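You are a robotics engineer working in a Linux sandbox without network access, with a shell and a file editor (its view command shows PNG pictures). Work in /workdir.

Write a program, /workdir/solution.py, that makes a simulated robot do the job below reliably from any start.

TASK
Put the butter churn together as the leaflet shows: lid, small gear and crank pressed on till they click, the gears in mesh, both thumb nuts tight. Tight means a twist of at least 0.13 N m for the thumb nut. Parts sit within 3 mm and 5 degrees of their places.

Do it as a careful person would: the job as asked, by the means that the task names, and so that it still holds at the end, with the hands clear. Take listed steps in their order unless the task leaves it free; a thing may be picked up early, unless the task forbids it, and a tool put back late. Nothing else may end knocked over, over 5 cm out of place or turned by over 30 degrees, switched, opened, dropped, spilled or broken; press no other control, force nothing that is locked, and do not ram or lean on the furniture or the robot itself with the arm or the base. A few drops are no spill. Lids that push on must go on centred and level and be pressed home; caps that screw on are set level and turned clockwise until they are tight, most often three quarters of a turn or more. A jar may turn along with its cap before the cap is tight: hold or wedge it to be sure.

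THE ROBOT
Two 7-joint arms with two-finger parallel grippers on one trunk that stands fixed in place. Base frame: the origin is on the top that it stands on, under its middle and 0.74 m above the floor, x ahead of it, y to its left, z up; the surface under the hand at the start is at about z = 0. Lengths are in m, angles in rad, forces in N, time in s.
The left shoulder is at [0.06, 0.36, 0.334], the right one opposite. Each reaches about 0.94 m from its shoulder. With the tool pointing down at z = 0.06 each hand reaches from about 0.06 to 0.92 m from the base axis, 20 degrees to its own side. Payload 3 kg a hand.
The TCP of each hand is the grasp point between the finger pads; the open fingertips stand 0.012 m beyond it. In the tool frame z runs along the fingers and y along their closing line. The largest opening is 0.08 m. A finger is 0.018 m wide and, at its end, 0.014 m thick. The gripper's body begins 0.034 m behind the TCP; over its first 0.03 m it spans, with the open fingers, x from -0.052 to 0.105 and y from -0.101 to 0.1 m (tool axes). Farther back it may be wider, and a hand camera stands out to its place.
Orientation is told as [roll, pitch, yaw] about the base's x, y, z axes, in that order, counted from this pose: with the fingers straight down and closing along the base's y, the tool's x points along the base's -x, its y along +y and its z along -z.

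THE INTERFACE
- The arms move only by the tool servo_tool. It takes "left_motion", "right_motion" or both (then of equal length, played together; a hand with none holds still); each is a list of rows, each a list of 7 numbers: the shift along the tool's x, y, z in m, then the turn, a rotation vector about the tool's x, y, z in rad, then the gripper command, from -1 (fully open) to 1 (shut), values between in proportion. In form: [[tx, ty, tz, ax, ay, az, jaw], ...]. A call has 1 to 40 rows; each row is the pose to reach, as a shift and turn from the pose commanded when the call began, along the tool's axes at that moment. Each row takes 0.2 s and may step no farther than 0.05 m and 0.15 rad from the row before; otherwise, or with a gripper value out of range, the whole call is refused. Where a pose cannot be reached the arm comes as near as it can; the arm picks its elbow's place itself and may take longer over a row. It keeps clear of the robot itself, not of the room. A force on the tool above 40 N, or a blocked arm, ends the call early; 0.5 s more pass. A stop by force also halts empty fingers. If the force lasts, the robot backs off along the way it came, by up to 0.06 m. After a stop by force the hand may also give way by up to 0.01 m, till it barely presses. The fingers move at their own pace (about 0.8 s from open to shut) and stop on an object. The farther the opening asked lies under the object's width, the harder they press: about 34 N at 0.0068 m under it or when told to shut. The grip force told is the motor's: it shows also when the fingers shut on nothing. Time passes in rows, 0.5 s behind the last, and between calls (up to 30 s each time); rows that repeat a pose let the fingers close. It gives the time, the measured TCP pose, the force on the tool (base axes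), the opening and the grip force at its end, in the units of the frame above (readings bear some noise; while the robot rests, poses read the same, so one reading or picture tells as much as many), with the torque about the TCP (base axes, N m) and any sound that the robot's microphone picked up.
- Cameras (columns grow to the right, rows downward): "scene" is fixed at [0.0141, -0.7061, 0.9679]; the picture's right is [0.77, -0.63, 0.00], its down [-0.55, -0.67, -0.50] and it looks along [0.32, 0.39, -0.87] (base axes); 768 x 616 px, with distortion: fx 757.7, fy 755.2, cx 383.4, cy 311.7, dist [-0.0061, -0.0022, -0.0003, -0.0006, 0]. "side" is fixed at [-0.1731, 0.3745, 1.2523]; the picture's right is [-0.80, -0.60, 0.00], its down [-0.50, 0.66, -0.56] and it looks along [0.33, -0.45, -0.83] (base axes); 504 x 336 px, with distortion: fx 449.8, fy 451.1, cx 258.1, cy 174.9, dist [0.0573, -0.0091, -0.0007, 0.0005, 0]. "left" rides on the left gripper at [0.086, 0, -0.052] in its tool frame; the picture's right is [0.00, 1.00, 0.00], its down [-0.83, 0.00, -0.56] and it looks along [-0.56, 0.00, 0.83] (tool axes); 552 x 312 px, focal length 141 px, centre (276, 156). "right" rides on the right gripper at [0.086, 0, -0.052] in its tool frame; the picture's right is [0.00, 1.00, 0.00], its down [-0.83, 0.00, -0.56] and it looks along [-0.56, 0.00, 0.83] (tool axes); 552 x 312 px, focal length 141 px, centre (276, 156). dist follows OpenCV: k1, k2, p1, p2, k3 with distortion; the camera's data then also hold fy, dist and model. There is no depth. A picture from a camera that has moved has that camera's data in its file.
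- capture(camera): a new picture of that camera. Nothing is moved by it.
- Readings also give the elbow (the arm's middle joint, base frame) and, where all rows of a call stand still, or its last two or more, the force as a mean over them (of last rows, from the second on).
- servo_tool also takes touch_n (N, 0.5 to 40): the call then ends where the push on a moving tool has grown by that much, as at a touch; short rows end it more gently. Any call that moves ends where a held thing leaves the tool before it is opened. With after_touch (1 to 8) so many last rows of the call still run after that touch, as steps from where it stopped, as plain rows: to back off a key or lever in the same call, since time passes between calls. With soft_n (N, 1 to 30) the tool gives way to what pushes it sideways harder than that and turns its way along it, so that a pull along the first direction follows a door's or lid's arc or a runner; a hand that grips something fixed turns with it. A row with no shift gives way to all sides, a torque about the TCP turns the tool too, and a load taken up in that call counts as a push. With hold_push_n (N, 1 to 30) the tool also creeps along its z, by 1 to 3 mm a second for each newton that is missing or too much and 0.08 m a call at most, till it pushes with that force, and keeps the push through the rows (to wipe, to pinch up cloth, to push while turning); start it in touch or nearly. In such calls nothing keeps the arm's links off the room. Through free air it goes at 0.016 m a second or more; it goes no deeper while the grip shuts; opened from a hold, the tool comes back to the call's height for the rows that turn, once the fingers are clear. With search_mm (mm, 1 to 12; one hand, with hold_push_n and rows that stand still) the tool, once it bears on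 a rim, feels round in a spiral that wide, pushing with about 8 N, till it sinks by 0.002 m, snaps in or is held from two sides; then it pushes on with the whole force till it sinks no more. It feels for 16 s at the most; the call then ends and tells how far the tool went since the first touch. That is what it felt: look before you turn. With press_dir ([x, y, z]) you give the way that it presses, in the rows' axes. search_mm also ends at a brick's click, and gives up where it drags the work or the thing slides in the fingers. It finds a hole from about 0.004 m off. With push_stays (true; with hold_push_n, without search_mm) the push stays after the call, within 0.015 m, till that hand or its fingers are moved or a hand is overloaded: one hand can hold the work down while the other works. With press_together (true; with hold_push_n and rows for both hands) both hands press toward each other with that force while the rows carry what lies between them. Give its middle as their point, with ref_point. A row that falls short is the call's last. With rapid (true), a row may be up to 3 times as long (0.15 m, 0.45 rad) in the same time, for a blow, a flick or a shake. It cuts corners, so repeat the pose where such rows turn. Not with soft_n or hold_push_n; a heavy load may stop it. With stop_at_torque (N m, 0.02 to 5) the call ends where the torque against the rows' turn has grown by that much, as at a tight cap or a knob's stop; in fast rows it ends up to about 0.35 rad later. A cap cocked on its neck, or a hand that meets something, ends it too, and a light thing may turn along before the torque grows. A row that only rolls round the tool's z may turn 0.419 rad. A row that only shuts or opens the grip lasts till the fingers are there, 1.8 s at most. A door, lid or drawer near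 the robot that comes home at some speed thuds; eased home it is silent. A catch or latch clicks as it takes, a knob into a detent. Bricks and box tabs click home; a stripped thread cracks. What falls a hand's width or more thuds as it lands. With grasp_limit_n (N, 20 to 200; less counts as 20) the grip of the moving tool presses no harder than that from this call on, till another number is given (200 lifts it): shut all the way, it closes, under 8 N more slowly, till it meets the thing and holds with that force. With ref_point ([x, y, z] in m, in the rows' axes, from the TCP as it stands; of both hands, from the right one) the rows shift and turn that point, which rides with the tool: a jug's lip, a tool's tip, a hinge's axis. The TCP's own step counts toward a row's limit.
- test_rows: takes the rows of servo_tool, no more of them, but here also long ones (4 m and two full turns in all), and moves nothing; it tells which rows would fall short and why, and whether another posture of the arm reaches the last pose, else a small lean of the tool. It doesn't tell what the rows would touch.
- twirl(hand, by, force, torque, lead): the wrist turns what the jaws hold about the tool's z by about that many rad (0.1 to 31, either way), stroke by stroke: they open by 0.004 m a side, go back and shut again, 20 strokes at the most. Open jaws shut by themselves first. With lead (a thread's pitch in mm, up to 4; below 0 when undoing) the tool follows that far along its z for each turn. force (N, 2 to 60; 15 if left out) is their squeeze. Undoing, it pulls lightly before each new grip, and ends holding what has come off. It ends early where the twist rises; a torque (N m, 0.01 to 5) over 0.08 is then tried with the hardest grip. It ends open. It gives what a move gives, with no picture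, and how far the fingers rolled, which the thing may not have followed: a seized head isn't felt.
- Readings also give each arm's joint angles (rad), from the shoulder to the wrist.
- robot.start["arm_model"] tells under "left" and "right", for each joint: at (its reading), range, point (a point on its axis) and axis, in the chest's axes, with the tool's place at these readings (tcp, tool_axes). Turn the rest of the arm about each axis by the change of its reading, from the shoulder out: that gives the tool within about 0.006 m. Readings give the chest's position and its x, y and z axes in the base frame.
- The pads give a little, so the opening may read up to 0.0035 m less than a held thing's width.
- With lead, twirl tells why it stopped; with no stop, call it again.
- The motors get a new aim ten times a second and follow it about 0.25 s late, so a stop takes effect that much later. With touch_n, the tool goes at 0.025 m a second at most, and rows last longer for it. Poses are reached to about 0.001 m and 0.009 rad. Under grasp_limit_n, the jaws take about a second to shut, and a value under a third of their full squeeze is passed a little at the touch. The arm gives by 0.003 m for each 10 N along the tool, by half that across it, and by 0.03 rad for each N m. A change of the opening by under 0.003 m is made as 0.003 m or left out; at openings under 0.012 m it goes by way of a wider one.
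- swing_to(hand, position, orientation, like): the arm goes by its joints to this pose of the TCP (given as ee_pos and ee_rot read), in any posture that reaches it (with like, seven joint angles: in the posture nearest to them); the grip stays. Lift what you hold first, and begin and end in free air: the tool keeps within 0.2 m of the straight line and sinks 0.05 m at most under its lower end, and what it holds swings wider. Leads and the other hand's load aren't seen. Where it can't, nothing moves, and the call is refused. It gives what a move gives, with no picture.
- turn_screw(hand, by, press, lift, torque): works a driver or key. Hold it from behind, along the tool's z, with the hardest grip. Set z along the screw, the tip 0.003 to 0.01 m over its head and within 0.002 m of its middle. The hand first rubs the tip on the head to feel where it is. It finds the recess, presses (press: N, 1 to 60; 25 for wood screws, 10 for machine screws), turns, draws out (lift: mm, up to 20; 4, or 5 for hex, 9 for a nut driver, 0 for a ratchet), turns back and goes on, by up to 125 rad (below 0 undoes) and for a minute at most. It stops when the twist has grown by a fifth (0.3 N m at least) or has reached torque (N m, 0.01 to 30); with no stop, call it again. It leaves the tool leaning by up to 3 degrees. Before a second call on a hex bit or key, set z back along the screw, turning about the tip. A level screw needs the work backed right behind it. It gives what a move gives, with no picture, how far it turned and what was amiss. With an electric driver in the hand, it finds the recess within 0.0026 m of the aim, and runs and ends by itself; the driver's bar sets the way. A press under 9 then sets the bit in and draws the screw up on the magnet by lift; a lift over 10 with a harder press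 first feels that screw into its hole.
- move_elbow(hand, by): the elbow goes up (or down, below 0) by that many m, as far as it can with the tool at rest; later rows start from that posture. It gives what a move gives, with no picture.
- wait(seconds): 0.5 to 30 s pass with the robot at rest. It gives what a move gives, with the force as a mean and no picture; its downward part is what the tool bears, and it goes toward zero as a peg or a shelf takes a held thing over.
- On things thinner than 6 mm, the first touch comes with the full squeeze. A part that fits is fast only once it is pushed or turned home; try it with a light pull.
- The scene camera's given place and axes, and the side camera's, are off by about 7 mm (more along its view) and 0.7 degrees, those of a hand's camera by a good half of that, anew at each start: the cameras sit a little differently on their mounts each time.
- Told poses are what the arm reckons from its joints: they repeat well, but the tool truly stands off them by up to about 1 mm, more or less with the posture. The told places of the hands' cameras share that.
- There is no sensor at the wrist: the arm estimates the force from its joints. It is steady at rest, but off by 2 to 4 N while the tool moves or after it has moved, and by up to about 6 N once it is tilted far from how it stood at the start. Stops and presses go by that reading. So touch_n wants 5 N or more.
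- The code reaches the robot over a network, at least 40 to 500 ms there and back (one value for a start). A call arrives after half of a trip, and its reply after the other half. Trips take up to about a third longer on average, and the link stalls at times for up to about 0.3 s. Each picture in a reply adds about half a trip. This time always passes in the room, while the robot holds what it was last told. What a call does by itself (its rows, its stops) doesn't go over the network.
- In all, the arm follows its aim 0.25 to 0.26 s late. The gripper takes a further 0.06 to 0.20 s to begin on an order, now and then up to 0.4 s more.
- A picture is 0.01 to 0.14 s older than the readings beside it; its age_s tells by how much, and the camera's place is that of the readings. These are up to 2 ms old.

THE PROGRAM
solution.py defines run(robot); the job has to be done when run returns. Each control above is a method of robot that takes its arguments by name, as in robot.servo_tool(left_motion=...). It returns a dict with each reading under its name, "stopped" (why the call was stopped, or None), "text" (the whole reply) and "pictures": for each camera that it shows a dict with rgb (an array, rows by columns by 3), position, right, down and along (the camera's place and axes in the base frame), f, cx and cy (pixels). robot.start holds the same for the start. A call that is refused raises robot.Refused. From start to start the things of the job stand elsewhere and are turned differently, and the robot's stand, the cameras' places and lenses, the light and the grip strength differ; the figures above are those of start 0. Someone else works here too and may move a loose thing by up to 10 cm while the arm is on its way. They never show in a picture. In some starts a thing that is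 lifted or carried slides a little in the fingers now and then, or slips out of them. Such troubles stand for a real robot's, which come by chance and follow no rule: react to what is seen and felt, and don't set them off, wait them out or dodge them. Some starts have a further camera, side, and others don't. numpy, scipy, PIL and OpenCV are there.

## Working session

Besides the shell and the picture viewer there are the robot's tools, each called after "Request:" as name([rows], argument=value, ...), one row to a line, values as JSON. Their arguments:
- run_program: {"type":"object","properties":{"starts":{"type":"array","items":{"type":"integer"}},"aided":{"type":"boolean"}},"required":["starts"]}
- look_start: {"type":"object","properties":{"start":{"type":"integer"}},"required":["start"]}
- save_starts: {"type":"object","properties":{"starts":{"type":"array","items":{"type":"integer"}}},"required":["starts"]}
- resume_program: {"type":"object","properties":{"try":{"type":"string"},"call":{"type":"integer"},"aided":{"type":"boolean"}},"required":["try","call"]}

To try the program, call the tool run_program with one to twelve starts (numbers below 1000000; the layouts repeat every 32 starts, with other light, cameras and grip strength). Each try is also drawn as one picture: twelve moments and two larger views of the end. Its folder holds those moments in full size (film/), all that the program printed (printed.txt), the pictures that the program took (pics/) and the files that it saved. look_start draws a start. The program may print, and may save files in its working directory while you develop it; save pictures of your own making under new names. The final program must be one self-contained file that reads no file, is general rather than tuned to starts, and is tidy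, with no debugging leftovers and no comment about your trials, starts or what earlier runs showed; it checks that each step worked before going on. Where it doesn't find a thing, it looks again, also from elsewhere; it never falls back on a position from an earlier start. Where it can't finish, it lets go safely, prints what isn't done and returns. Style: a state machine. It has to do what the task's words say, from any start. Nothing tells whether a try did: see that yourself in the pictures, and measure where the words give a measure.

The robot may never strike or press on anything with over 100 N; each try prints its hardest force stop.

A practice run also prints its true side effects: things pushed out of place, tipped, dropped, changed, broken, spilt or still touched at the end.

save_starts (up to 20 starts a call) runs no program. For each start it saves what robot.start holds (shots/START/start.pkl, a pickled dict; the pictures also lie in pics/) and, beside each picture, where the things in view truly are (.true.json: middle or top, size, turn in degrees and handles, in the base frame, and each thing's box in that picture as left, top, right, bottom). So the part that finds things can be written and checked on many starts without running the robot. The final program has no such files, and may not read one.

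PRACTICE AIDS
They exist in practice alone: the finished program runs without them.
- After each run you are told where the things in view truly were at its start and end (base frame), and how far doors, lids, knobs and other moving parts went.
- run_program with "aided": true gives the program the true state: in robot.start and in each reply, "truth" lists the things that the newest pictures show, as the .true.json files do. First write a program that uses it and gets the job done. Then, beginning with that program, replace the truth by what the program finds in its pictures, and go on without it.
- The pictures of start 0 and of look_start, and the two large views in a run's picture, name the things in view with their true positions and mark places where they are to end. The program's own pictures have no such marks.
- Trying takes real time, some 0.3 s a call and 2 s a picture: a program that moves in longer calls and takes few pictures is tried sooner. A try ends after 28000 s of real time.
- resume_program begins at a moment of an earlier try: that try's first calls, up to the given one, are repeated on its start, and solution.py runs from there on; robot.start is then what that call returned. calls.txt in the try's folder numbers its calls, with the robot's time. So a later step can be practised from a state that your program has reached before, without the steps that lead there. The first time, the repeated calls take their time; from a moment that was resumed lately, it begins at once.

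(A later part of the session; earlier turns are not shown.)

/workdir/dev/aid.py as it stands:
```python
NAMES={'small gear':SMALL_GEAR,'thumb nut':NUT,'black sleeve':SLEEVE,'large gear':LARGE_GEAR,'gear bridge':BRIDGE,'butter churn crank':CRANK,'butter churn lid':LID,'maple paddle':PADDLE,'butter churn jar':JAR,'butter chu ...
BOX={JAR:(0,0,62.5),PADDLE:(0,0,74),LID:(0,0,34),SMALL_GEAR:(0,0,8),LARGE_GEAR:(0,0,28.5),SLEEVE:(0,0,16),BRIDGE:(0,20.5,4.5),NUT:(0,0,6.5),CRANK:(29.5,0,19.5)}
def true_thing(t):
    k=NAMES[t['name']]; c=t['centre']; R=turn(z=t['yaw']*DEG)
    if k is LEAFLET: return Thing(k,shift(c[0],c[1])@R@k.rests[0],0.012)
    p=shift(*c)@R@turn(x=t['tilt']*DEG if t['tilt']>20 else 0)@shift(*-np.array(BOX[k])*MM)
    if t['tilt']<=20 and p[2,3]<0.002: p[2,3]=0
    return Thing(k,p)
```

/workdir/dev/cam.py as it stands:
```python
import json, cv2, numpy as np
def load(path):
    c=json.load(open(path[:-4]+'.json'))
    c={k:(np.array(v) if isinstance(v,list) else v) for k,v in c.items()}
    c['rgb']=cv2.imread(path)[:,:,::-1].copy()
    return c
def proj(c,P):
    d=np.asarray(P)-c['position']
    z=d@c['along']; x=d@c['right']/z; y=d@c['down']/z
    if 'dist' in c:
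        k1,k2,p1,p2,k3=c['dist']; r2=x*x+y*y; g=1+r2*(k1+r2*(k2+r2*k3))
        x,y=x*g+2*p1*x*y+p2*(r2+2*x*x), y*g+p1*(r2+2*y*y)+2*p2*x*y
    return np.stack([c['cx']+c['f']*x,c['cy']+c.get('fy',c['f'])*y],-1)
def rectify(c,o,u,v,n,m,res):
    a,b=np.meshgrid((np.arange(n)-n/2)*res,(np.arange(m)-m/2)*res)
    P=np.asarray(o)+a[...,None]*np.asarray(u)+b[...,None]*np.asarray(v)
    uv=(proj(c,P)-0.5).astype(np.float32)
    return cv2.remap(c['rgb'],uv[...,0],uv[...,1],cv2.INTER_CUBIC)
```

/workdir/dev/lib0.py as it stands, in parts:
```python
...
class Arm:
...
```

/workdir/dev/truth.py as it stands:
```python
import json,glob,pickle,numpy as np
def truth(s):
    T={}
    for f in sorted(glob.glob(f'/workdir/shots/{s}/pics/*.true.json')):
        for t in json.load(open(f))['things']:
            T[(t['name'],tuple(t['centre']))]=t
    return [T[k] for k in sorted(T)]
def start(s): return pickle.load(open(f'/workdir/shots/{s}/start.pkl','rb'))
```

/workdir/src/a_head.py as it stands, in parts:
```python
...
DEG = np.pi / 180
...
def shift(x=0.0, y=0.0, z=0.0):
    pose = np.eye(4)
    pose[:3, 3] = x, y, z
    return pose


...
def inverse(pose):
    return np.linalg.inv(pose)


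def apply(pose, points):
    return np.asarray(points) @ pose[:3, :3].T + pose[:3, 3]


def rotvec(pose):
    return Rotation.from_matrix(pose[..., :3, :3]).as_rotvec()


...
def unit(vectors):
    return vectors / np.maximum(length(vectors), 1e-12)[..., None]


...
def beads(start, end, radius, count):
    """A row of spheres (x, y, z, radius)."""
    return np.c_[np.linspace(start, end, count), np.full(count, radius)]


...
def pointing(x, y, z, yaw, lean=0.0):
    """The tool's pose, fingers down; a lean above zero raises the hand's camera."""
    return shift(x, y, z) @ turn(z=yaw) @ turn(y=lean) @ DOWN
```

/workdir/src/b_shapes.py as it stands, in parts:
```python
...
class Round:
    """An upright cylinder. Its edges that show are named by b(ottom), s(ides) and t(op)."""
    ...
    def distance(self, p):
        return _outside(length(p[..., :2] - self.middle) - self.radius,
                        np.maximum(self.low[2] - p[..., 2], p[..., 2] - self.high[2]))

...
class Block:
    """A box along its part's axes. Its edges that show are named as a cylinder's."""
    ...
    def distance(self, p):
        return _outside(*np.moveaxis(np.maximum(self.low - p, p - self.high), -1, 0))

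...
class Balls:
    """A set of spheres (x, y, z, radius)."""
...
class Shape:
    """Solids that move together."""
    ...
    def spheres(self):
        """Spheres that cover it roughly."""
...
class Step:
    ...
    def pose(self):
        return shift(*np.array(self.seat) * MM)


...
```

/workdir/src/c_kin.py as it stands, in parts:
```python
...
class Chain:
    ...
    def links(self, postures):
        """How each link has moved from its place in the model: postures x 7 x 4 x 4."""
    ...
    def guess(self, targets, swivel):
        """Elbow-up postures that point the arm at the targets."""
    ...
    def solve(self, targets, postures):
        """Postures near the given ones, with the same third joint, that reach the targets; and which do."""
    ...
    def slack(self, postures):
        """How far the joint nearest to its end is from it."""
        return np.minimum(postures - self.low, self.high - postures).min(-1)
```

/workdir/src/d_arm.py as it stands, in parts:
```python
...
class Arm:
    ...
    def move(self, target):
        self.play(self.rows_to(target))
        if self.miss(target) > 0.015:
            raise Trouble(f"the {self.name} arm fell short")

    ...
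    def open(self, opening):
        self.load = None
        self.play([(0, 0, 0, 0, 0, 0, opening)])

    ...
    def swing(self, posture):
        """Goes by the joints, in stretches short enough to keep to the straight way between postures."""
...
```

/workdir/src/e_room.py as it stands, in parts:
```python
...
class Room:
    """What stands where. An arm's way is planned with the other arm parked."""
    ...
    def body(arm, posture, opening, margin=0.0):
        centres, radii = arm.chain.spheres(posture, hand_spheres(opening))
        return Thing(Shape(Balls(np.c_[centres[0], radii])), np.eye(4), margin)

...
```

View /workdir/dev/m.png

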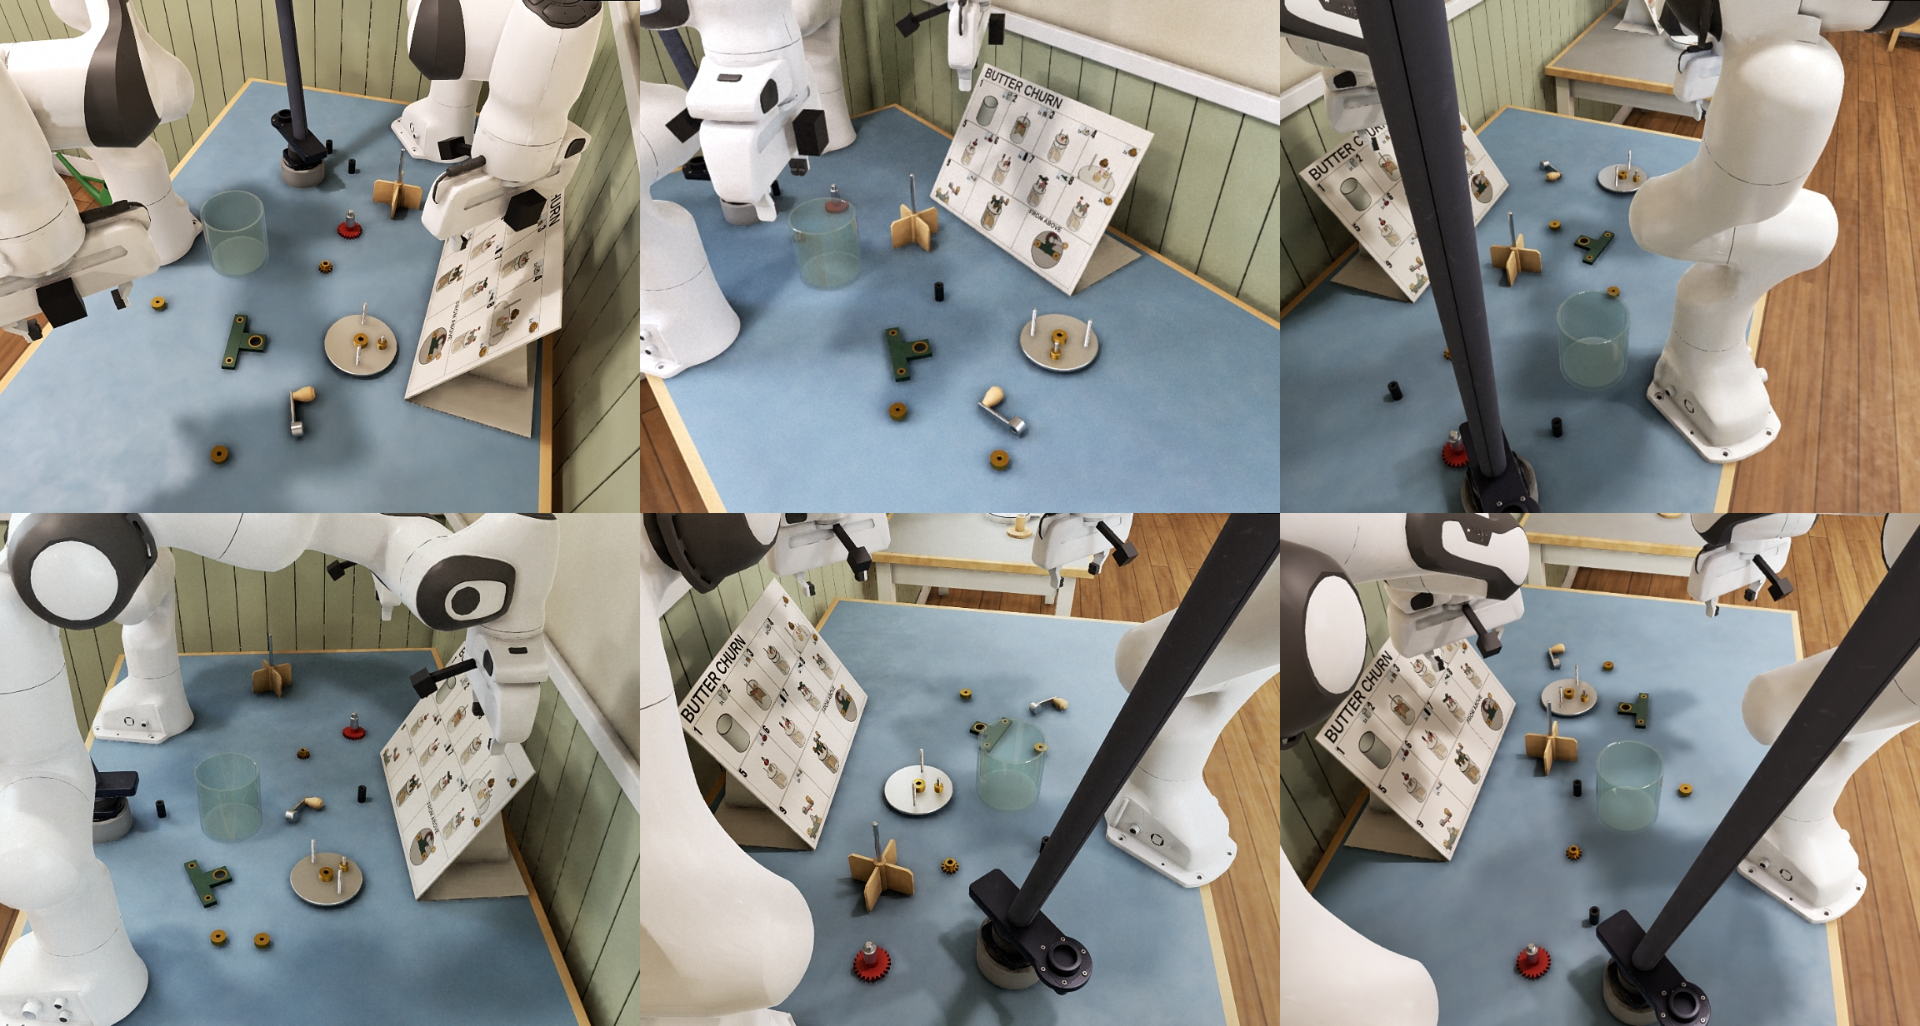

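```bash
cd /workdir && cat > dev/load.py <<'EOF'
import os,sys,glob,time,pickle; sys.path.insert(0,'/workdir/dev')
for f in sorted(glob.glob('/workdir/src/[a-h]_*.py')): exec(compile(open(f).read(),f,'exec'))
exec(open('/workdir/dev/aid.py').read())
from truth import truth,start
from cam import proj
np.set_printoptions(precision=3,suppress=True,linewidth=200)
class Fake:
    def __init__(s,k): s.start=start(k)
def sheet(tiles,n,name='/workdir/dev/m.png'):
    tiles=list(tiles)+[0*tiles[0]]*(-len(tiles)%n)
    cv2.imwrite(name,np.vstack([np.hstack(tiles[i:i+n]) for i in range(0,len(tiles),n)]))
EOF
cat > dev/ov.py <<'EOF'
exec(open('/workdir/dev/load.py').read())
def tile(c,shape,pose,centre,half,N=480):
    c={k:(np.array(v) if isinstance(v,list) else v) for k,v in c.items()}
    u,v=proj(c,centre); d=(centre-c['position'])@c['along']; h=half/d*c['f']
    if not(0<u<c['rgb'].shape[1] and 0<v<c['rgb'].shape[0]): return None
    a,b=np.meshgrid(u+np.linspace(-h,h,N),v+np.linspace(-h,h,N))
    im=cv2.remap(c['rgb'],(a-.5).astype('f'),(b-.5).astype('f'),cv2.INTER_CUBIC)[:,:,::-1].copy()
    im=(255*(im/255.)**0.6).astype(np.uint8)
    xy=cv2.undistortPoints(np.dstack([a,b]).reshape(-1,1,2),np.array([[c['f'],0,c['cx']],[0,c.get('fy',c['f']),c['cy']],[0,0,1]]),c.get('dist')).reshape(-1,2)
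    rays=unit(xy[:,:1]*c['right']+xy[:,1:]*c['down']+c['along'])
    m=np.isfinite(np.concatenate([shape.hit(pose,c['position'],r) for r in np.array_split(rays,20)])).reshape(N,N).astype(np.uint8)
    cv2.drawContours(im,cv2.findContours(m,cv2.RETR_LIST,cv2.CHAIN_APPROX_NONE)[0],-1,(0,0,255),1)
    return im
if __name__=='__main__':
    T=[]
    for s in (18,1,28,10,12,8,0,24):
        rb=Fake(s); c=rb.start['pictures']['scene']
        for n in ('left','right'):
            a=Arm(rb,n); t=tile(c,Room.body(a,a.posture,0.08).kind,np.eye(4),apply(a.pose,[0.01,0,-0.07]),0.15)
            if t is not None and len(T)<8: T.append(t)
    for s in (1,21,13,28): T.append(tile(start(s)['pictures']['scene'],MAST,np.eye(4),np.array([0,0,0.07]),0.15))
    sheet([t for t in T if t is not None],4)
EOF
python dev/ov.py && echo ok
```

```text
ok
```

View /workdir/dev/m.png

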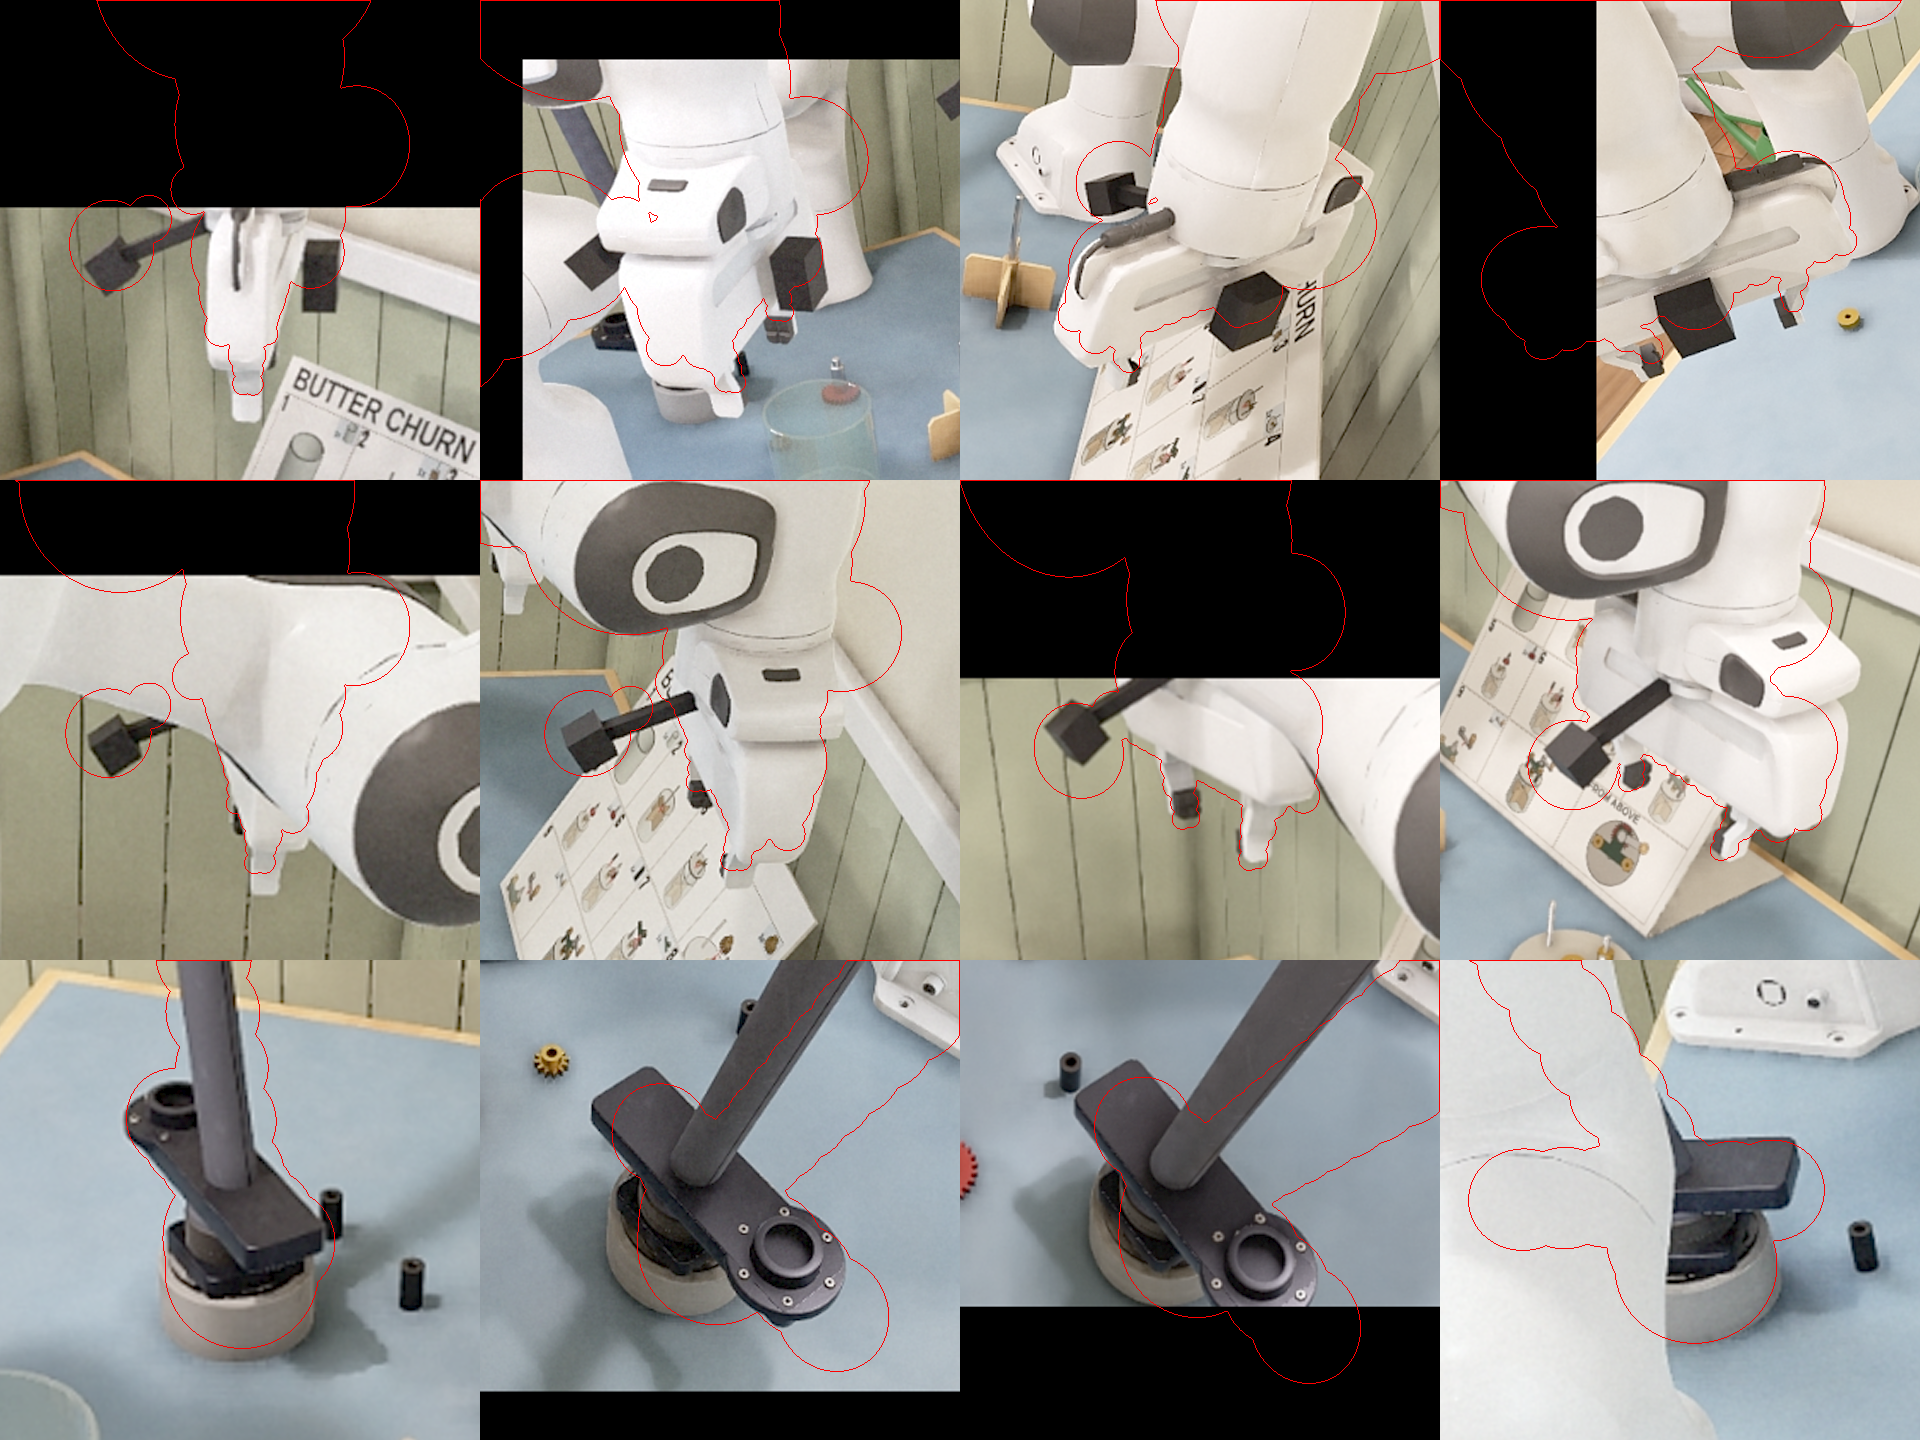

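```bash
cd /workdir && python - <<'EOF'
import pickle,glob
D=sum([pickle.load(open(f,'rb')) for f in glob.glob('runs/015*/data.pkl')],[])
print(len(D))
seen=0
for d in D:
    if 'every row' not in d[4] and seen<8 and d[5]<0.02: print(d[0],d[1][:3,3].round(3),round(d[5],3),repr(d[4])); seen+=1
EOF
```

```text
360
left [ 0.121 -0.042  0.03 ] 0.002 "left hand would fall short: row 1, 2 (row 1: the arm would meet the robot's body; short by 0.04 m and 0.384 rad; another posture of the arm reaches the last pose)"
left [-0.07   0.148  0.018] 0.014 "left hand would fall short: row 1, 2 (row 1: the arm would meet the robot's body; short by 0.105 m and 0.593 rad; another posture of the arm reaches the last pose)"
left [0.155 0.021 0.03 ] 0.0 "left hand would fall short: row 2 (row 2: the arm would meet the robot's body; short by 0.111 m and 0.0 rad; another posture of the arm reaches the last pose)"
left [-0.055  0.115  0.03 ] 0.006 'left hand would fall short: row 1, 2 (row 1: joint 2, 4 at its end (1 is at the shoulder); short by 0.174 m and 1.187 rad; another posture of the arm reaches the last pose)'
left [0.099 0.003 0.2  ] 0.019 "left hand would fall short: row 1, 2 (row 1: the arm would meet the robot's body; short by 0.029 m and 0.262 rad; another posture of the arm reaches the last pose)"
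left [-0.07  -0.185  0.2  ] 0.018 'left hand would fall short: row 1, 2 (row 1: the arm would meet the other arm; short by 0.181 m and 0.367 rad; another posture of the arm reaches the last pose)'
right [0.214 0.059 0.018] 0.001 'right hand would fall short: row 1, 2 (row 1: joint 7 at its end (1 is at the shoulder); short by 0.144 m and 1.082 rad; another posture of the arm reaches the last pose)'
right [ 0.111 -0.126  0.018] 0.006 'right hand would fall short: row 1, 2 (row 1: joint 2, 4 at its end (1 is at the shoulder); short by 0.187 m and 1.449 rad; another posture of the arm reaches the last pose)'
```

```bash
cd /workdir && cat > dev/ex12.py <<'EOF'
import pickle,time,re
def run(robot):
    t0=time.time(); L,R=Arm(robot,'left'),Arm(robot,'right'); rng=np.random.default_rng(int(L.pose[0,3]*1e4))
    def to(a,T):
        q,ok=a.chain.solve(T[None],a.chain.guess(T[None],0.0)); a.swing(q[0])
    L.move(shift(z=0.08)@L.pose); R.move(shift(z=0.05)@R.pose)
    to(R,pointing(0.3,-0.7,0.6,-1.0))
    data=[]
    def row(a,b): d=inverse(a)@b; return [float(x) for x in (*d[:3,3],*rotvec(d),0.25)]
    L.open(0.03); R.open(0.03)
    for arm,other,centre,home,angs,n in ((L,R,(0,0),(0.22,0.1),(-50,130),130),(L,R,(0.06,-0.36),(0.25,-0.1),(10,110),60),(R,L,(0,0),(0.22,-0.1),(-130,50),60),(R,L,(0.06,-0.36),(0.3,-0.15),(-20,90),40)):
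        if arm is R: to(L,pointing(0.4,0.45,0.6,0.3))
        for k,yaw0 in enumerate((-150,-90,-30,30)):
            yaw0=yaw0*DEG+(0 if arm is L else 2.0)
            to(arm,pointing(*home,0.36,yaw0))
            got=0
            for it in range(n*4):
                if got>=n//4: break
                a=rng.uniform(*angs)*DEG; z=rng.choice([0.016,0.033,0.033,0.045,0.1,0.17,0.2]); yaw=yaw0+rng.uniform(-0.75,0.75); lean=rng.choice([0,0,0,0,-15,15,30,45])*DEG
                u=np.array([np.cos(a),np.sin(a)]); side=np.array([-u[1],u[0]])*rng.uniform(-0.04,0.04)
                A=pointing(*(centre+side+u*(0.24 if centre==(0,0) else 0.33)),z,yaw,lean); B=pointing(*(centre+side+u*0.04),z,yaw,lean)
                q,ok=arm.chain.solve(A[None],arm.posture)
                if not ok[0] or arm.chain.slack(q)[0]<0.1: continue
                res=robot.test_rows(**{arm.name+'_motion':[row(arm.pose,shift(z=0.12)@A),row(arm.pose,A),row(arm.pose,B)]})
                data.append((arm.name,centre,A,B,q[0],other.posture,res['text'])); got+=1
        to(arm,pointing(*home,0.4,0.0))
    pickle.dump(data,open('data.pkl','wb')); print('real',time.time()-t0,len(data)); print([d[-1][20:] for d in data[:12]])
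EOF
cat src/a_head.py src/b_shapes.py src/c_kin.py src/d_arm.py dev/ex12.py > solution.py
```

```text
(no output)
```

Request:
run_program(starts=[5,12,19,28])

```text
start 5: the program ran to its end; ended at 86 s after 317 calls; force stops 0; side effects: none; picture: runs/017_start5/film.png
truly, at the start (base frame, m): butter churn jar middle [0.407, 0.064, 0.063], turned -89.0 degrees; maple paddle middle [0.569, 0.386, 0.074], turned 27.0 degrees; large gear middle [0.215, -0.001, 0.029], turned -126.0 degrees; gear bridge middle [0.334, -0.079, 0.005], turned -100.0 degrees; black sleeve middle [0.508, 0.196, 0.016], turned 23.0 degrees; black sleeve middle [0.349, 0.488, 0.016], turned 116.0 degrees; butter churn lid middle [0.46, -0.142, 0.034], turned 82.0 degrees; small gear middle [0.246, 0.066, 0.008], turned -179.0 degrees; thumb nut middle [0.503, 0.024, 0.007], turned -111.0 degrees; thumb nut middle [0.453, -0.243, 0.007], turned 11.0 degrees; butter churn crank middle [0.298, -0.214, 0.012], turned 24.0 degrees; butter churn leaflet middle [0.668, 0.061, 0.133], turned -91.0 degrees
truly, at the end (base frame, m): butter churn jar middle [0.407, 0.064, 0.063], turned -89.0 degrees; maple paddle middle [0.569, 0.386, 0.074], turned 27.0 degrees; large gear middle [0.215, -0.001, 0.029], turned -126.0 degrees; gear bridge middle [0.334, -0.079, 0.005], turned -100.0 degrees; black sleeve middle [0.508, 0.196, 0.016], turned 23.0 degrees; black sleeve middle [0.349, 0.488, 0.016], turned 116.0 degrees; butter churn lid middle [0.46, -0.142, 0.034], turned 82.0 degrees; small gear middle [0.246, 0.066, 0.008], turned -179.0 degrees; thumb nut middle [0.503, 0.024, 0.007], turned -111.0 degrees; thumb nut middle [0.453, -0.243, 0.007],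 turned 11.0 degrees; butter churn crank middle [0.298, -0.214, 0.012], turned 24.0 degrees
real 241.82133722305298 288
[' short: row 2, 3 (row 2: the arm would meet the other arm; short by 0.096 m and 0.0 rad; no clear posture reaches the last pose from here; it does with the tool turned by [0.209, 0.436, 0.192] rad about the base axes)', " short: row 3 (row 3: the arm would meet the robot's body; short by 0.047 m and 0.0 rad; no clear posture reaches the last pose from here)", " short: row 3 (row 3: the arm would meet the robot's body; short by 0.039 m and 0.0 rad; no clear posture reaches the last pose from here)", ' short: row 1, 2, 3 (row 1: the arm would meet the other arm; short by 0.022 m and 0.07 rad; no clear posture reaches the last pose from here)', " short: row 3 (row 3: the arm would meet the robot's body; short by 0.04 m and 0.0 rad; no clear posture reaches the last pose from here; it does with the tool turned by [0.192, 0.471, 0.14] rad about the base axes)", 'h', 'h', " short: row 3 (row 3: the arm would meet the robot's body; short by 0.042 m and 0.0 rad; no clear posture reaches the last pose from here)", ' short: row 1, 2, 3 (row 1: the arm would meet the other arm; short by 0.018 m and 0.07 rad; no clear posture reaches the last pose from here)', " short: row 3 (row 3: the arm would meet the robot's body; short by 0.098 m and 0.0 rad; no clear posture reaches the last pose from here)", " short: row 3 (row 3: the arm would meet the robot's body; short by 0.04 m and 0.0 rad; no clear posture reaches the last pose from here)", 'h']

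start 12: the program ran to its end; ended at 113 s after 317 calls; force stops 0; side effects: none; picture: runs/017_start12/film.png
truly, at the start (base frame, m): butter churn jar middle [0.397, 0.008, 0.063], turned -100.0 degrees; maple paddle middle [0.389, 0.42, 0.074], turned 13.0 degrees; large gear middle [0.416, 0.169, 0.029], turned 64.0 degrees; gear bridge middle [0.309, -0.171, 0.005], turned -86.0 degrees; black sleeve middle [0.494, -0.011, 0.016], turned -102.0 degrees; black sleeve middle [0.219, 0.093, 0.016], turned 57.0 degrees; butter churn lid middle [0.432, -0.156, 0.034], turned 96.0 degrees; small gear middle [0.279, 0.026, 0.008], turned 156.0 degrees; thumb nut middle [0.298, -0.286, 0.007], turned -154.0 degrees; thumb nut middle [0.398, -0.332, 0.007], turned 60.0 degrees; butter churn crank middle [0.162, -0.063, 0.012], turned 157.0 degrees; butter churn leaflet middle [0.629, 0.085, 0.133], turned -89.0 degrees
truly, at the end (base frame, m): butter churn jar middle [0.397, 0.008, 0.063], turned -100.0 degrees; maple paddle middle [0.389, 0.42, 0.074], turned 13.0 degrees; large gear middle [0.416, 0.169, 0.029], turned 64.0 degrees; gear bridge middle [0.309, -0.171, 0.005], turned -86.0 degrees; black sleeve middle [0.494, -0.011, 0.016], turned -102.0 degrees; black sleeve middle [0.219, 0.093, 0.016], turned 57.0 degrees; butter churn lid middle [0.432, -0.156, 0.034], turned 96.0 degrees; small gear middle [0.279, 0.026, 0.008], turned 156.0 degrees; thumb nut middle [0.298, -0.286, 0.007], turned -154.0 degrees; thumb nut middle [0.398, -0.332, 0.007], turned 60.0 degrees; butter churn crank middle [0.162, -0.063, 0.012], turned 157.0 degrees
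real 275.85772347450256 288
[" short: row 3 (row 3: the arm would meet the robot's body; short by 0.036 m and 0.0 rad; no clear posture reaches the last pose from here)", " short: row 3 (row 3: the arm would meet the robot's body; short by 0.088 m and 0.0 rad; no clear posture reaches the last pose from here)", ' short: row 1, 2, 3 (row 1: joint 1, 4 at its end (1 is at the shoulder); short by 0.159 m and 0.349 rad; no clear posture reaches the last pose from here)', " short: row 3 (row 3: the arm would meet the robot's body; short by 0.044 m and 0.0 rad; no clear posture reaches the last pose from here)", 'h', " short: row 3 (row 3: the arm would meet the robot's body; short by 0.043 m and 0.0 rad; no clear posture reaches the last pose from here)", " short: row 3 (row 3: the arm would meet the robot's body; short by 0.088 m and 0.0 rad; no clear posture reaches the last pose from here)", " short: row 3 (row 3: the arm would meet the robot's body; short by 0.094 m and 0.0 rad; no clear posture reaches the last pose from here)", " short: row 3 (row 3: the arm would meet the robot's body; short by 0.087 m and 0.0 rad; no clear posture reaches the last pose from here)", ' short: row 1, 2, 3 (row 1: the arm would meet the other arm; short by 0.066 m and 0.14 rad; no clear posture reaches the last pose from here)', " short: row 3 (row 3: the arm would meet the robot's body; short by 0.05 m and 0.0 rad; no clear posture reaches the last pose from here)", " short: row 3 (row 3: the arm would meet the robot's body; short by 0.148 m and 0.0 rad; no clear posture reaches the last pose from here)"]

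start 19: the program ran to its end; ended at 83 s after 317 calls; force stops 0; side effects: none; picture: runs/017_start19/film.png
truly, at the start (base frame, m): butter churn jar middle [0.414, 0.015, 0.063], turned 6.0 degrees; maple paddle middle [0.265, 0.018, 0.074], turned -176.0 degrees; large gear middle [0.331, 0.407, 0.029], turned -98.0 degrees; gear bridge middle [0.223, -0.169, 0.005], turned -80.0 degrees; black sleeve middle [0.131, 0.18, 0.016], turned -42.0 degrees; black sleeve middle [0.46, 0.117, 0.016], turned -52.0 degrees; butter churn lid middle [0.385, -0.208, 0.034], turned -85.0 degrees; small gear middle [0.356, 0.198, 0.008], turned -58.0 degrees; thumb nut middle [0.332, -0.375, 0.007], turned 32.0 degrees; thumb nut middle [0.116, -0.217, 0.007], turned 53.0 degrees; butter churn crank middle [0.427, -0.362, 0.012], turned -42.0 degrees; butter churn leaflet middle [0.613, -0.022, 0.133], turned -88.0 degrees
truly, at the end (base frame, m): butter churn jar middle [0.414, 0.015, 0.063], turned 6.0 degrees; maple paddle middle [0.265, 0.018, 0.074], turned -176.0 degrees; large gear middle [0.331, 0.407, 0.029], turned -98.0 degrees; gear bridge middle [0.223, -0.169, 0.005], turned -80.0 degrees; black sleeve middle [0.131, 0.18, 0.016], turned -42.0 degrees; black sleeve middle [0.46, 0.117, 0.016], turned -52.0 degrees; butter churn lid middle [0.385, -0.208, 0.034], turned -85.0 degrees; small gear middle [0.356, 0.198, 0.008], turned -58.0 degrees; thumb nut middle [0.332, -0.375, 0.007], turned 32.0 degrees; thumb nut middle [0.116, -0.217, 0.007], turned 53.0 degrees; butter churn crank middle [0.427, -0.362, 0.012], turned -42.0 degrees
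real 234.12244033813477 288
[" short: row 3 (row 3: the arm would meet the robot's body; short by 0.024 m and 0.0 rad; no clear posture reaches the last pose from here)", " short: row 1, 2, 3 (row 1: the arm would meet the robot's body; short by 0.145 m and 0.314 rad; no clear posture reaches the last pose from here)", " short: row 3 (row 3: the arm would meet the robot's body; short by 0.02 m and 0.0 rad; no clear posture reaches the last pose from here; it does with the tool turned by [-0.209, 0.157, 0.0] rad about the base axes)", ' short: row 1, 2, 3 (row 1: the arm would meet the other arm; short by 0.025 m and 0.017 rad; no clear posture reaches the last pose from here)', " short: row 3 (row 3: the arm would meet the robot's body; short by 0.064 m and 0.0 rad; no clear posture reaches the last pose from here)", " short: row 3 (row 3: the arm would meet the robot's body; short by 0.05 m and 0.0 rad; no clear posture reaches the last pose from here; it does with the tool turned by [-0.262, 0.454, 0.0] rad about the base axes)", 'h', " short: row 3 (row 3: the arm would meet the robot's body; short by 0.105 m and 0.0 rad; no clear posture reaches the last pose from here)", " short: row 2, 3 (row 2: the arm would meet the robot's body; short by 0.104 m and 0.0 rad; no clear posture reaches the last pose from here)", " short: row 3 (row 3: the arm would meet the robot's body; short by 0.079 m and 0.0 rad; no clear posture reaches the last pose from here)", ' short: row 1, 2, 3 (row 1: the arm would meet the other arm; short by 0.073 m and 0.157 rad; no clear posture reaches the last pose from here)', " short: row 3 (row 3: the arm would meet the robot's body; short by 0.139 m and 0.0 rad; no clear posture reaches the last pose from here)"]

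start 28: the program ran to its end; ended at 111 s after 317 calls; force stops 0; side effects: none; picture: runs/017_start28/film.png
truly, at the start (base frame, m): butter churn jar middle [0.237, -0.006, 0.063], turned -173.0 degrees; maple paddle middle [0.312, 0.494, 0.074], turned 115.0 degrees; large gear middle [0.494, 0.283, 0.029], turned 149.0 degrees; gear bridge middle [0.21, -0.154, 0.005], turned -66.0 degrees; black sleeve middle [0.488, 0.05, 0.016], turned -161.0 degrees; black sleeve middle [0.102, 0.024, 0.016], turned -124.0 degrees; butter churn lid middle [0.406, -0.167, 0.034], turned -61.0 degrees; small gear middle [0.379, 0.205, 0.008], turned 114.0 degrees; thumb nut middle [0.298, -0.294, 0.007], turned 51.0 degrees; thumb nut middle [0.23, -0.285, 0.007], turned 145.0 degrees; butter churn crank middle [0.376, 0.013, 0.012], turned 56.0 degrees; butter churn leaflet middle [0.643, -0.007, 0.133], turned -89.0 degrees
truly, at the end (base frame, m): butter churn jar middle [0.237, -0.006, 0.063], turned -173.0 degrees; maple paddle middle [0.312, 0.494, 0.074], turned 115.0 degrees; large gear middle [0.494, 0.283, 0.029], turned 149.0 degrees; gear bridge middle [0.21, -0.154, 0.005], turned -66.0 degrees; black sleeve middle [0.488, 0.05, 0.016], turned -161.0 degrees; black sleeve middle [0.102, 0.024, 0.016], turned -124.0 degrees; butter churn lid middle [0.406, -0.167, 0.034], turned -61.0 degrees; small gear middle [0.379, 0.205, 0.008], turned 114.0 degrees; thumb nut middle [0.298, -0.294, 0.007], turned 51.0 degrees; thumb nut middle [0.23, -0.285, 0.007], turned 145.0 degrees; butter churn crank middle [0.376, 0.013, 0.012], turned 56.0 degrees
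real 266.8762631416321 288
[" short: row 3 (row 3: the arm would meet the robot's body; short by 0.05 m and 0.0 rad; no clear posture reaches the last pose from here)", " short: row 3 (row 3: the arm would meet the robot's body; short by 0.044 m and 0.0 rad; no clear posture reaches the last pose from here)", " short: row 3 (row 3: the arm would meet the robot's body; short by 0.064 m and 0.0 rad; no clear posture reaches the last pose from here; it does with the tool turned by [0.332, 0.401, 0.0] rad about the base axes)", " short: row 3 (row 3: the arm would meet the robot's body; short by 0.027 m and 0.0 rad; no clear posture reaches the last pose from here)", " short: row 3 (row 3: the arm would meet the robot's body; short by 0.045 m and 0.0 rad; no clear posture reaches the last pose from here)", " short: row 3 (row 3: the arm would meet the robot's body; short by 0.041 m and 0.0 rad; no clear posture reaches the last pose from here)", " short: row 3 (row 3: the arm would meet the robot's body; short by 0.015 m and 0.0 rad; no clear posture reaches the last pose from here)", " short: row 3 (row 3: the arm would meet the robot's body; short by 0.095 m and 0.0 rad; no clear posture reaches the last pose from here)", " short: row 3 (row 3: the arm would meet the robot's body; short by 0.016 m and 0.0 rad; no clear posture reaches the last pose from here; it does with the tool turned by [0.506, 0.157, 0.0] rad about the base axes)", " short: row 3 (row 3: the arm would meet the robot's body; short by 0.095 m and 0.0 rad; no clear posture reaches the last pose from here)", " short: row 3 (row 3: the arm would meet the robot's body; short by 0.1 m and 0.0 rad; no clear posture reaches the last pose from here)", ' short: row 2, 3 (row 2: the arm would meet the other arm;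 short by 0.076 m and 0.0 rad; no clear posture reaches the last pose from here; it does with the tool turned by [0.157, 0.436, 0.262] rad about the base axes)']
```

```bash
cd /workdir && cat > dev/fitmast.py <<'EOF'
exec(open('/workdir/dev/load.py').read())
import re,collections
D=sum([pickle.load(open(f,'rb')) for f in glob.glob('runs/017*/data.pkl')],[])
rb=Fake(28); A={n:Arm(rb,n) for n in ('left','right')}
S=[];cnt=collections.Counter()
for n,centre,a,b,q,qo,text in D:
    m=re.search(r'short: row ([\d, ]+) \(row (\d): (.*?); short by ([\d.]+) m and ([\d.]+) rad',text)
    if not m: cnt[(n,centre,'free')]+=1; S.append((n,centre,b,q,qo,'free')); continue
    cnt[(n,centre,m[2],m[3][:32])]+=1
    if m[2]=='3' and float(m[5])<0.01 and 'meet' in m[3]:
        T=shift(*unit(a[:3,3]-b[:3,3])*float(m[4]))@b
        S.append((n,centre,T,q,qo,m[3][19:]))
for k in sorted(cnt,key=str):
    if cnt[k]>4: print(k,cnt[k])
out=[]
for n,centre,T,q,qo,why in S:
    q,ok=A[n].chain.solve(T[None],q)
    if ok[0]: out.append((n,centre,T,q[0],qo,why))
pickle.dump(out,open('dev/contacts.pkl','wb'))
EOF
python dev/fitmast.py
cat > dev/fitmast2.py <<'EOF'
exec(open('/workdir/dev/load.py').read())
S=pickle.load(open('dev/contacts.pkl','rb')); rb=Fake(28); A={n:Arm(rb,n) for n in ('left','right')}
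def hand(p,opening=0.03):
    half=opening/MM/2
    fingers = [beads((-3, side * (half + y), z), (3, side * (half + y), z), radius, 2)
               for side in (-1, 1) for y, z, radius in ((7, 5, 7), (8, -5, 7), (14, -16, 9), (16, -27, 9))]
    body = [beads((x, -91, -44), (x, 91, -44), 10, 14) for x in (-7, 7)]
    body += [beads((0, -p[0], -62), (0, p[0], -62), p[1], 9), beads((0, -p[2], -82), (0, p[2], -82), p[3], 9),
             beads((-p[4], 0, -57), (-p[4], 0, -80), 18, 2), beads((p[5], 0, -p[6]), (p[5], 0, -p[6]), p[7], 1),
             beads((40, 0, -98), (68, 0, -80), 10, 3), beads((0, -p[8], -125), (0, p[8], -125), 31, 4),
             beads((0, 0, -135), (0, 0, -240), p[9], 5)]
    return np.vstack(fingers + body) * MM
def mast(m):
    return Shape(Round(m[0],0,m[1]),Round(m[2],0,m[5]),Block((-110,m[3]),(-m[4],m[4]),(m[5],m[6])),Balls(MM*beads((m[7],0,100),(m[8],0,620),m[9],40)))
p0=np.array([80,22,78,26,38,93,63,22,60,46.]); m0=np.array([50,32,35,75,22,80,95,0,-170,20.])
M=[s for s in S if s[1]==(0,0) and s[5]=="the robot's body"]; F=[s for s in S if s[1]==(0,0) and s[5]=='free']
L={n:(A[n].chain.links(np.array([s[3] for s in M if s[0]==n]))) for n in A}
def dist(p,m,SS,arg=False):
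    out=[]
    for n in A:
        c,r=A[n].chain.spheres(np.array([s[3] for s in SS if s[0]==n]),hand(p))
        d=mast(m).distance(np.eye(4),c,0.12)-r; out.append(d.argmin(1)-18 if arg else d.min(1))
    return np.concatenate(out)/MM
v0=np.r_[p0,m0,8]
f=lambda v:np.r_[dist(v[:10],v[10:20],M)-v[20],(v-v0)*np.r_[[0.5]*10,[0.15]*10,0.1]]
v=least_squares(f,v0,loss='soft_l1',f_scale=2,diff_step=None,x_scale=1,max_nfev=25).x
print(v.round(1)); r=dist(v[:10],v[10:20],M); idx=dist(v[:10],v[10:20],M,True)
print(len(M),np.percentile(r,[1,5,25,50,75,95,99])); print('free',np.sort(dist(v[:10],v[10:20],F))[:10])
for lo,hi,name in ((-18,0,'links'),(0,16,'fing'),(16,44,'low'),(44,53,'mid'),(53,62,'up'),(62,64,'box'),(64,65,'cam'),(65,68,'stalk'),(68,72,'bulge'),(72,80,'wrist')):
    k=(idx>=lo)&(idx<hi)
    if k.any(): print(name,k.sum(),np.percentile(r[k],[0,10,50,90,100]).round(1))
H=hand(v[:10])
for n,why in (('left','the other arm'),('right',"the robot's body"),('right','the other arm')):
    SS=[s for s in S if s[0]==n and s[1]!=(0,0)]
    print(n,set(s[5] for s in SS))
    SS=[s for s in SS if s[5]==why]
    if not SS: continue
    c,r=A[n].chain.spheres(np.array([s[3] for s in SS]),H)
    d=(PEDESTAL.distance(A['right'].chain.foot,c)-r)[:,13:]/MM
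    for s,dd,cc in sorted(zip(SS,d,c[:,13:]),key=lambda t:t[1].min())[::max(1,len(SS)//25)]:
        k=dd.argmin(); print('  ',round(dd.min()),k-5,(cc[k]-[0.06,-0.36,0]).round(3),end=';')
    print()
EOF
python dev/fitmast2.py
```

```text
('left', (0, 0), '1', "the arm would meet the robot's b") 5
('left', (0, 0), '1', 'the arm would meet the other arm') 27
('left', (0, 0), '2', "the arm would meet the robot's b") 5
('left', (0, 0), '2', 'the arm would meet the other arm') 5
('left', (0, 0), '3', "the arm would meet the robot's b") 398
('left', (0, 0), 'free') 65
('left', (0.06, -0.36), '1', "the arm would meet the robot's b") 49
('left', (0.06, -0.36), '2', "the arm would meet the robot's b") 14
('left', (0.06, -0.36), '3', "the arm would meet the robot's b") 71
('left', (0.06, -0.36), '3', 'the arm would meet the other arm') 101
('right', (0, 0), '1', "the arm would meet the robot's b") 5
('right', (0, 0), '1', 'the arm would meet the other arm') 9
('right', (0, 0), '3', "the arm would meet the robot's b") 192
('right', (0, 0), 'free') 30
('right', (0.06, -0.36), '3', "the arm would meet the robot's b") 99
('right', (0.06, -0.36), '3', 'joint 2, 4 at its end (1 is at t') 16
('right', (0.06, -0.36), '3', 'joint 4 at its end (1 is at the ') 32
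[  76.9   35.8  199.3   14.9   32.6   87.7   73.8   30.4   82.5   53.7  176.1   77.9   35.2   75.1   22.1   79.9  -20.3   14.1 -121.4   49.8  -45.3]
587 [-74.447 -53.868 -46.391 -45.496 -43.927 -30.603 -15.551]
free [-53.859 -51.5   -48.472 -46.713 -45.984 -45.906 -45.696 -45.632 -45.326 -44.735]
fing 19 [-45.7 -45.7 -45.5 -44.9 -44.9]
left {"the robot's body", 'the other arm'}
   -69 53 [-0.002 -0.008  0.228];   -30 53 [-0.004  0.037  0.104];   -20 53 [0.006 0.057 0.103];   -9 53 [-0.034  0.058  0.282];   -2 54 [-0.035  0.066  0.282];   10 76 [ 0.123 -0.024  0.224];   14 54 [0.08  0.044 0.252];   18 64 [0.105 0.036 0.274];   21 44 [-0.025  0.116  0.232];   24 44 [0.097 0.074 0.23 ];   26 64 [0.103 0.06  0.174];   29 62 [0.128 0.013 0.073];   33 68 [0.087 0.092 0.291];   37 62 [0.123 0.061 0.09 ];   42 62 [0.124 0.071 0.09 ];   45 1 [0.09  0.097 0.099];   49 44 [-0.039  0.142  0.232];   52 54 [0.036 0.139 0.116];   56 76 [0.099 0.14  0.27 ];   59 64 [0.15  0.019 0.174];   64 64 [0.097 0.123 0.294];   67 44 [0.011 0.165 0.262];   71 44 [0.13  0.108 0.262];   79 72 [0.053 0.187 0.335];   81 72 [0.161 0.112 0.305];   111 -1 [0.206 0.11  0.307];
right {"the robot's body"}
   -40 61 [-0.076  0.032  0.095];   -38 53 [-0.004  0.021  0.095];   -31 61 [-0.02   0.024  0.104];   -30 61 [0.01  0.004 0.095];   -28 61 [ 0.033 -0.036  0.112];   -28 53 [ 0.032 -0.035  0.103];   -26 61 [ 0.01  -0.02   0.091];   -18 61 [ 0.014 -0.054  0.087];   -10 61 [ 0.036 -0.079  0.091];   0 52 [-0.033  0.129  0.077];   1 52 [-0.005  0.133  0.06 ];   18 52 [0.094 0.094 0.105];   18 52 [0.135 0.019 0.089];   27 64 [0.073 0.105 0.124];   28 44 [0.    0.151 0.093];   29 64 [0.029 0.127 0.124];   29 61 [-0.13   0.1    0.104];   30 9 [0.113 0.036 0.032];   31 -2 [0.03  0.141 0.255];   32 44 [0.016 0.147 0.105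];   34 9 [0.111 0.053 0.032];   37 64 [0.122 0.041 0.147];
right {"the robot's body"}
```

```bash
cd /workdir && python - <<'EOF'
s=open('dev/fitmast2.py').read()
a=s.index('v0=np.r_'); b=s.index('print(v.round(1))')
s=s[:a]+'''v0=np.r_[p0,m0,10]
def f(v):
    e=dist(v[:10],v[10:20],M)-v[20]; g=dist(v[:10],v[10:20],F)-v[20]
    return np.r_[np.where(e>0,e,0.25*e),np.minimum(g,0),(v-v0)*np.r_[[1.5]*10,[0.3]*10,3]]
import sys
v=v0 if len(sys.argv)>1 else least_squares(f,v0,loss='soft_l1',f_scale=3,x_scale=1,max_nfev=20).x
'''+s[b:s.index('H=hand(v')]
open('dev/fitmast3.py','w').write(s)
EOF
python dev/fitmast3.py 0; python dev/fitmast3.py
```

```text
[  80.   22.   78.   26.   38.   93.   63.   22.   60.   46.   50.   32.   35.   75.   22.   80.   95.    0. -170.   20.   10.]
587 [-35.045 -24.155 -16.899  -7.      4.23   17.201  41.02 ]
free [-11.065  -9.866  -8.533  -7.831  -7.661  -7.607  -6.871  -5.704  -2.946  -1.435]
fing 17 [-7.9 -7.8 -7.7  2.6 13.4]
[  80.    19.    82.4   28.2   36.5   91.5   68.5   20.3   65.2   47.3   42.3   40.8   27.7  105.5   72.2   81.6   43.4    8.1 -121.3    7.1   12.2]
587 [-29.493  -3.989   5.001   8.342  12.079  16.795  42.592]
free [-2.193 -0.183  1.899  4.293  4.476  4.671  5.935  8.453  9.397 10.008]
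fing 5 [11.6 12.  13.4 13.9 14.1]
```

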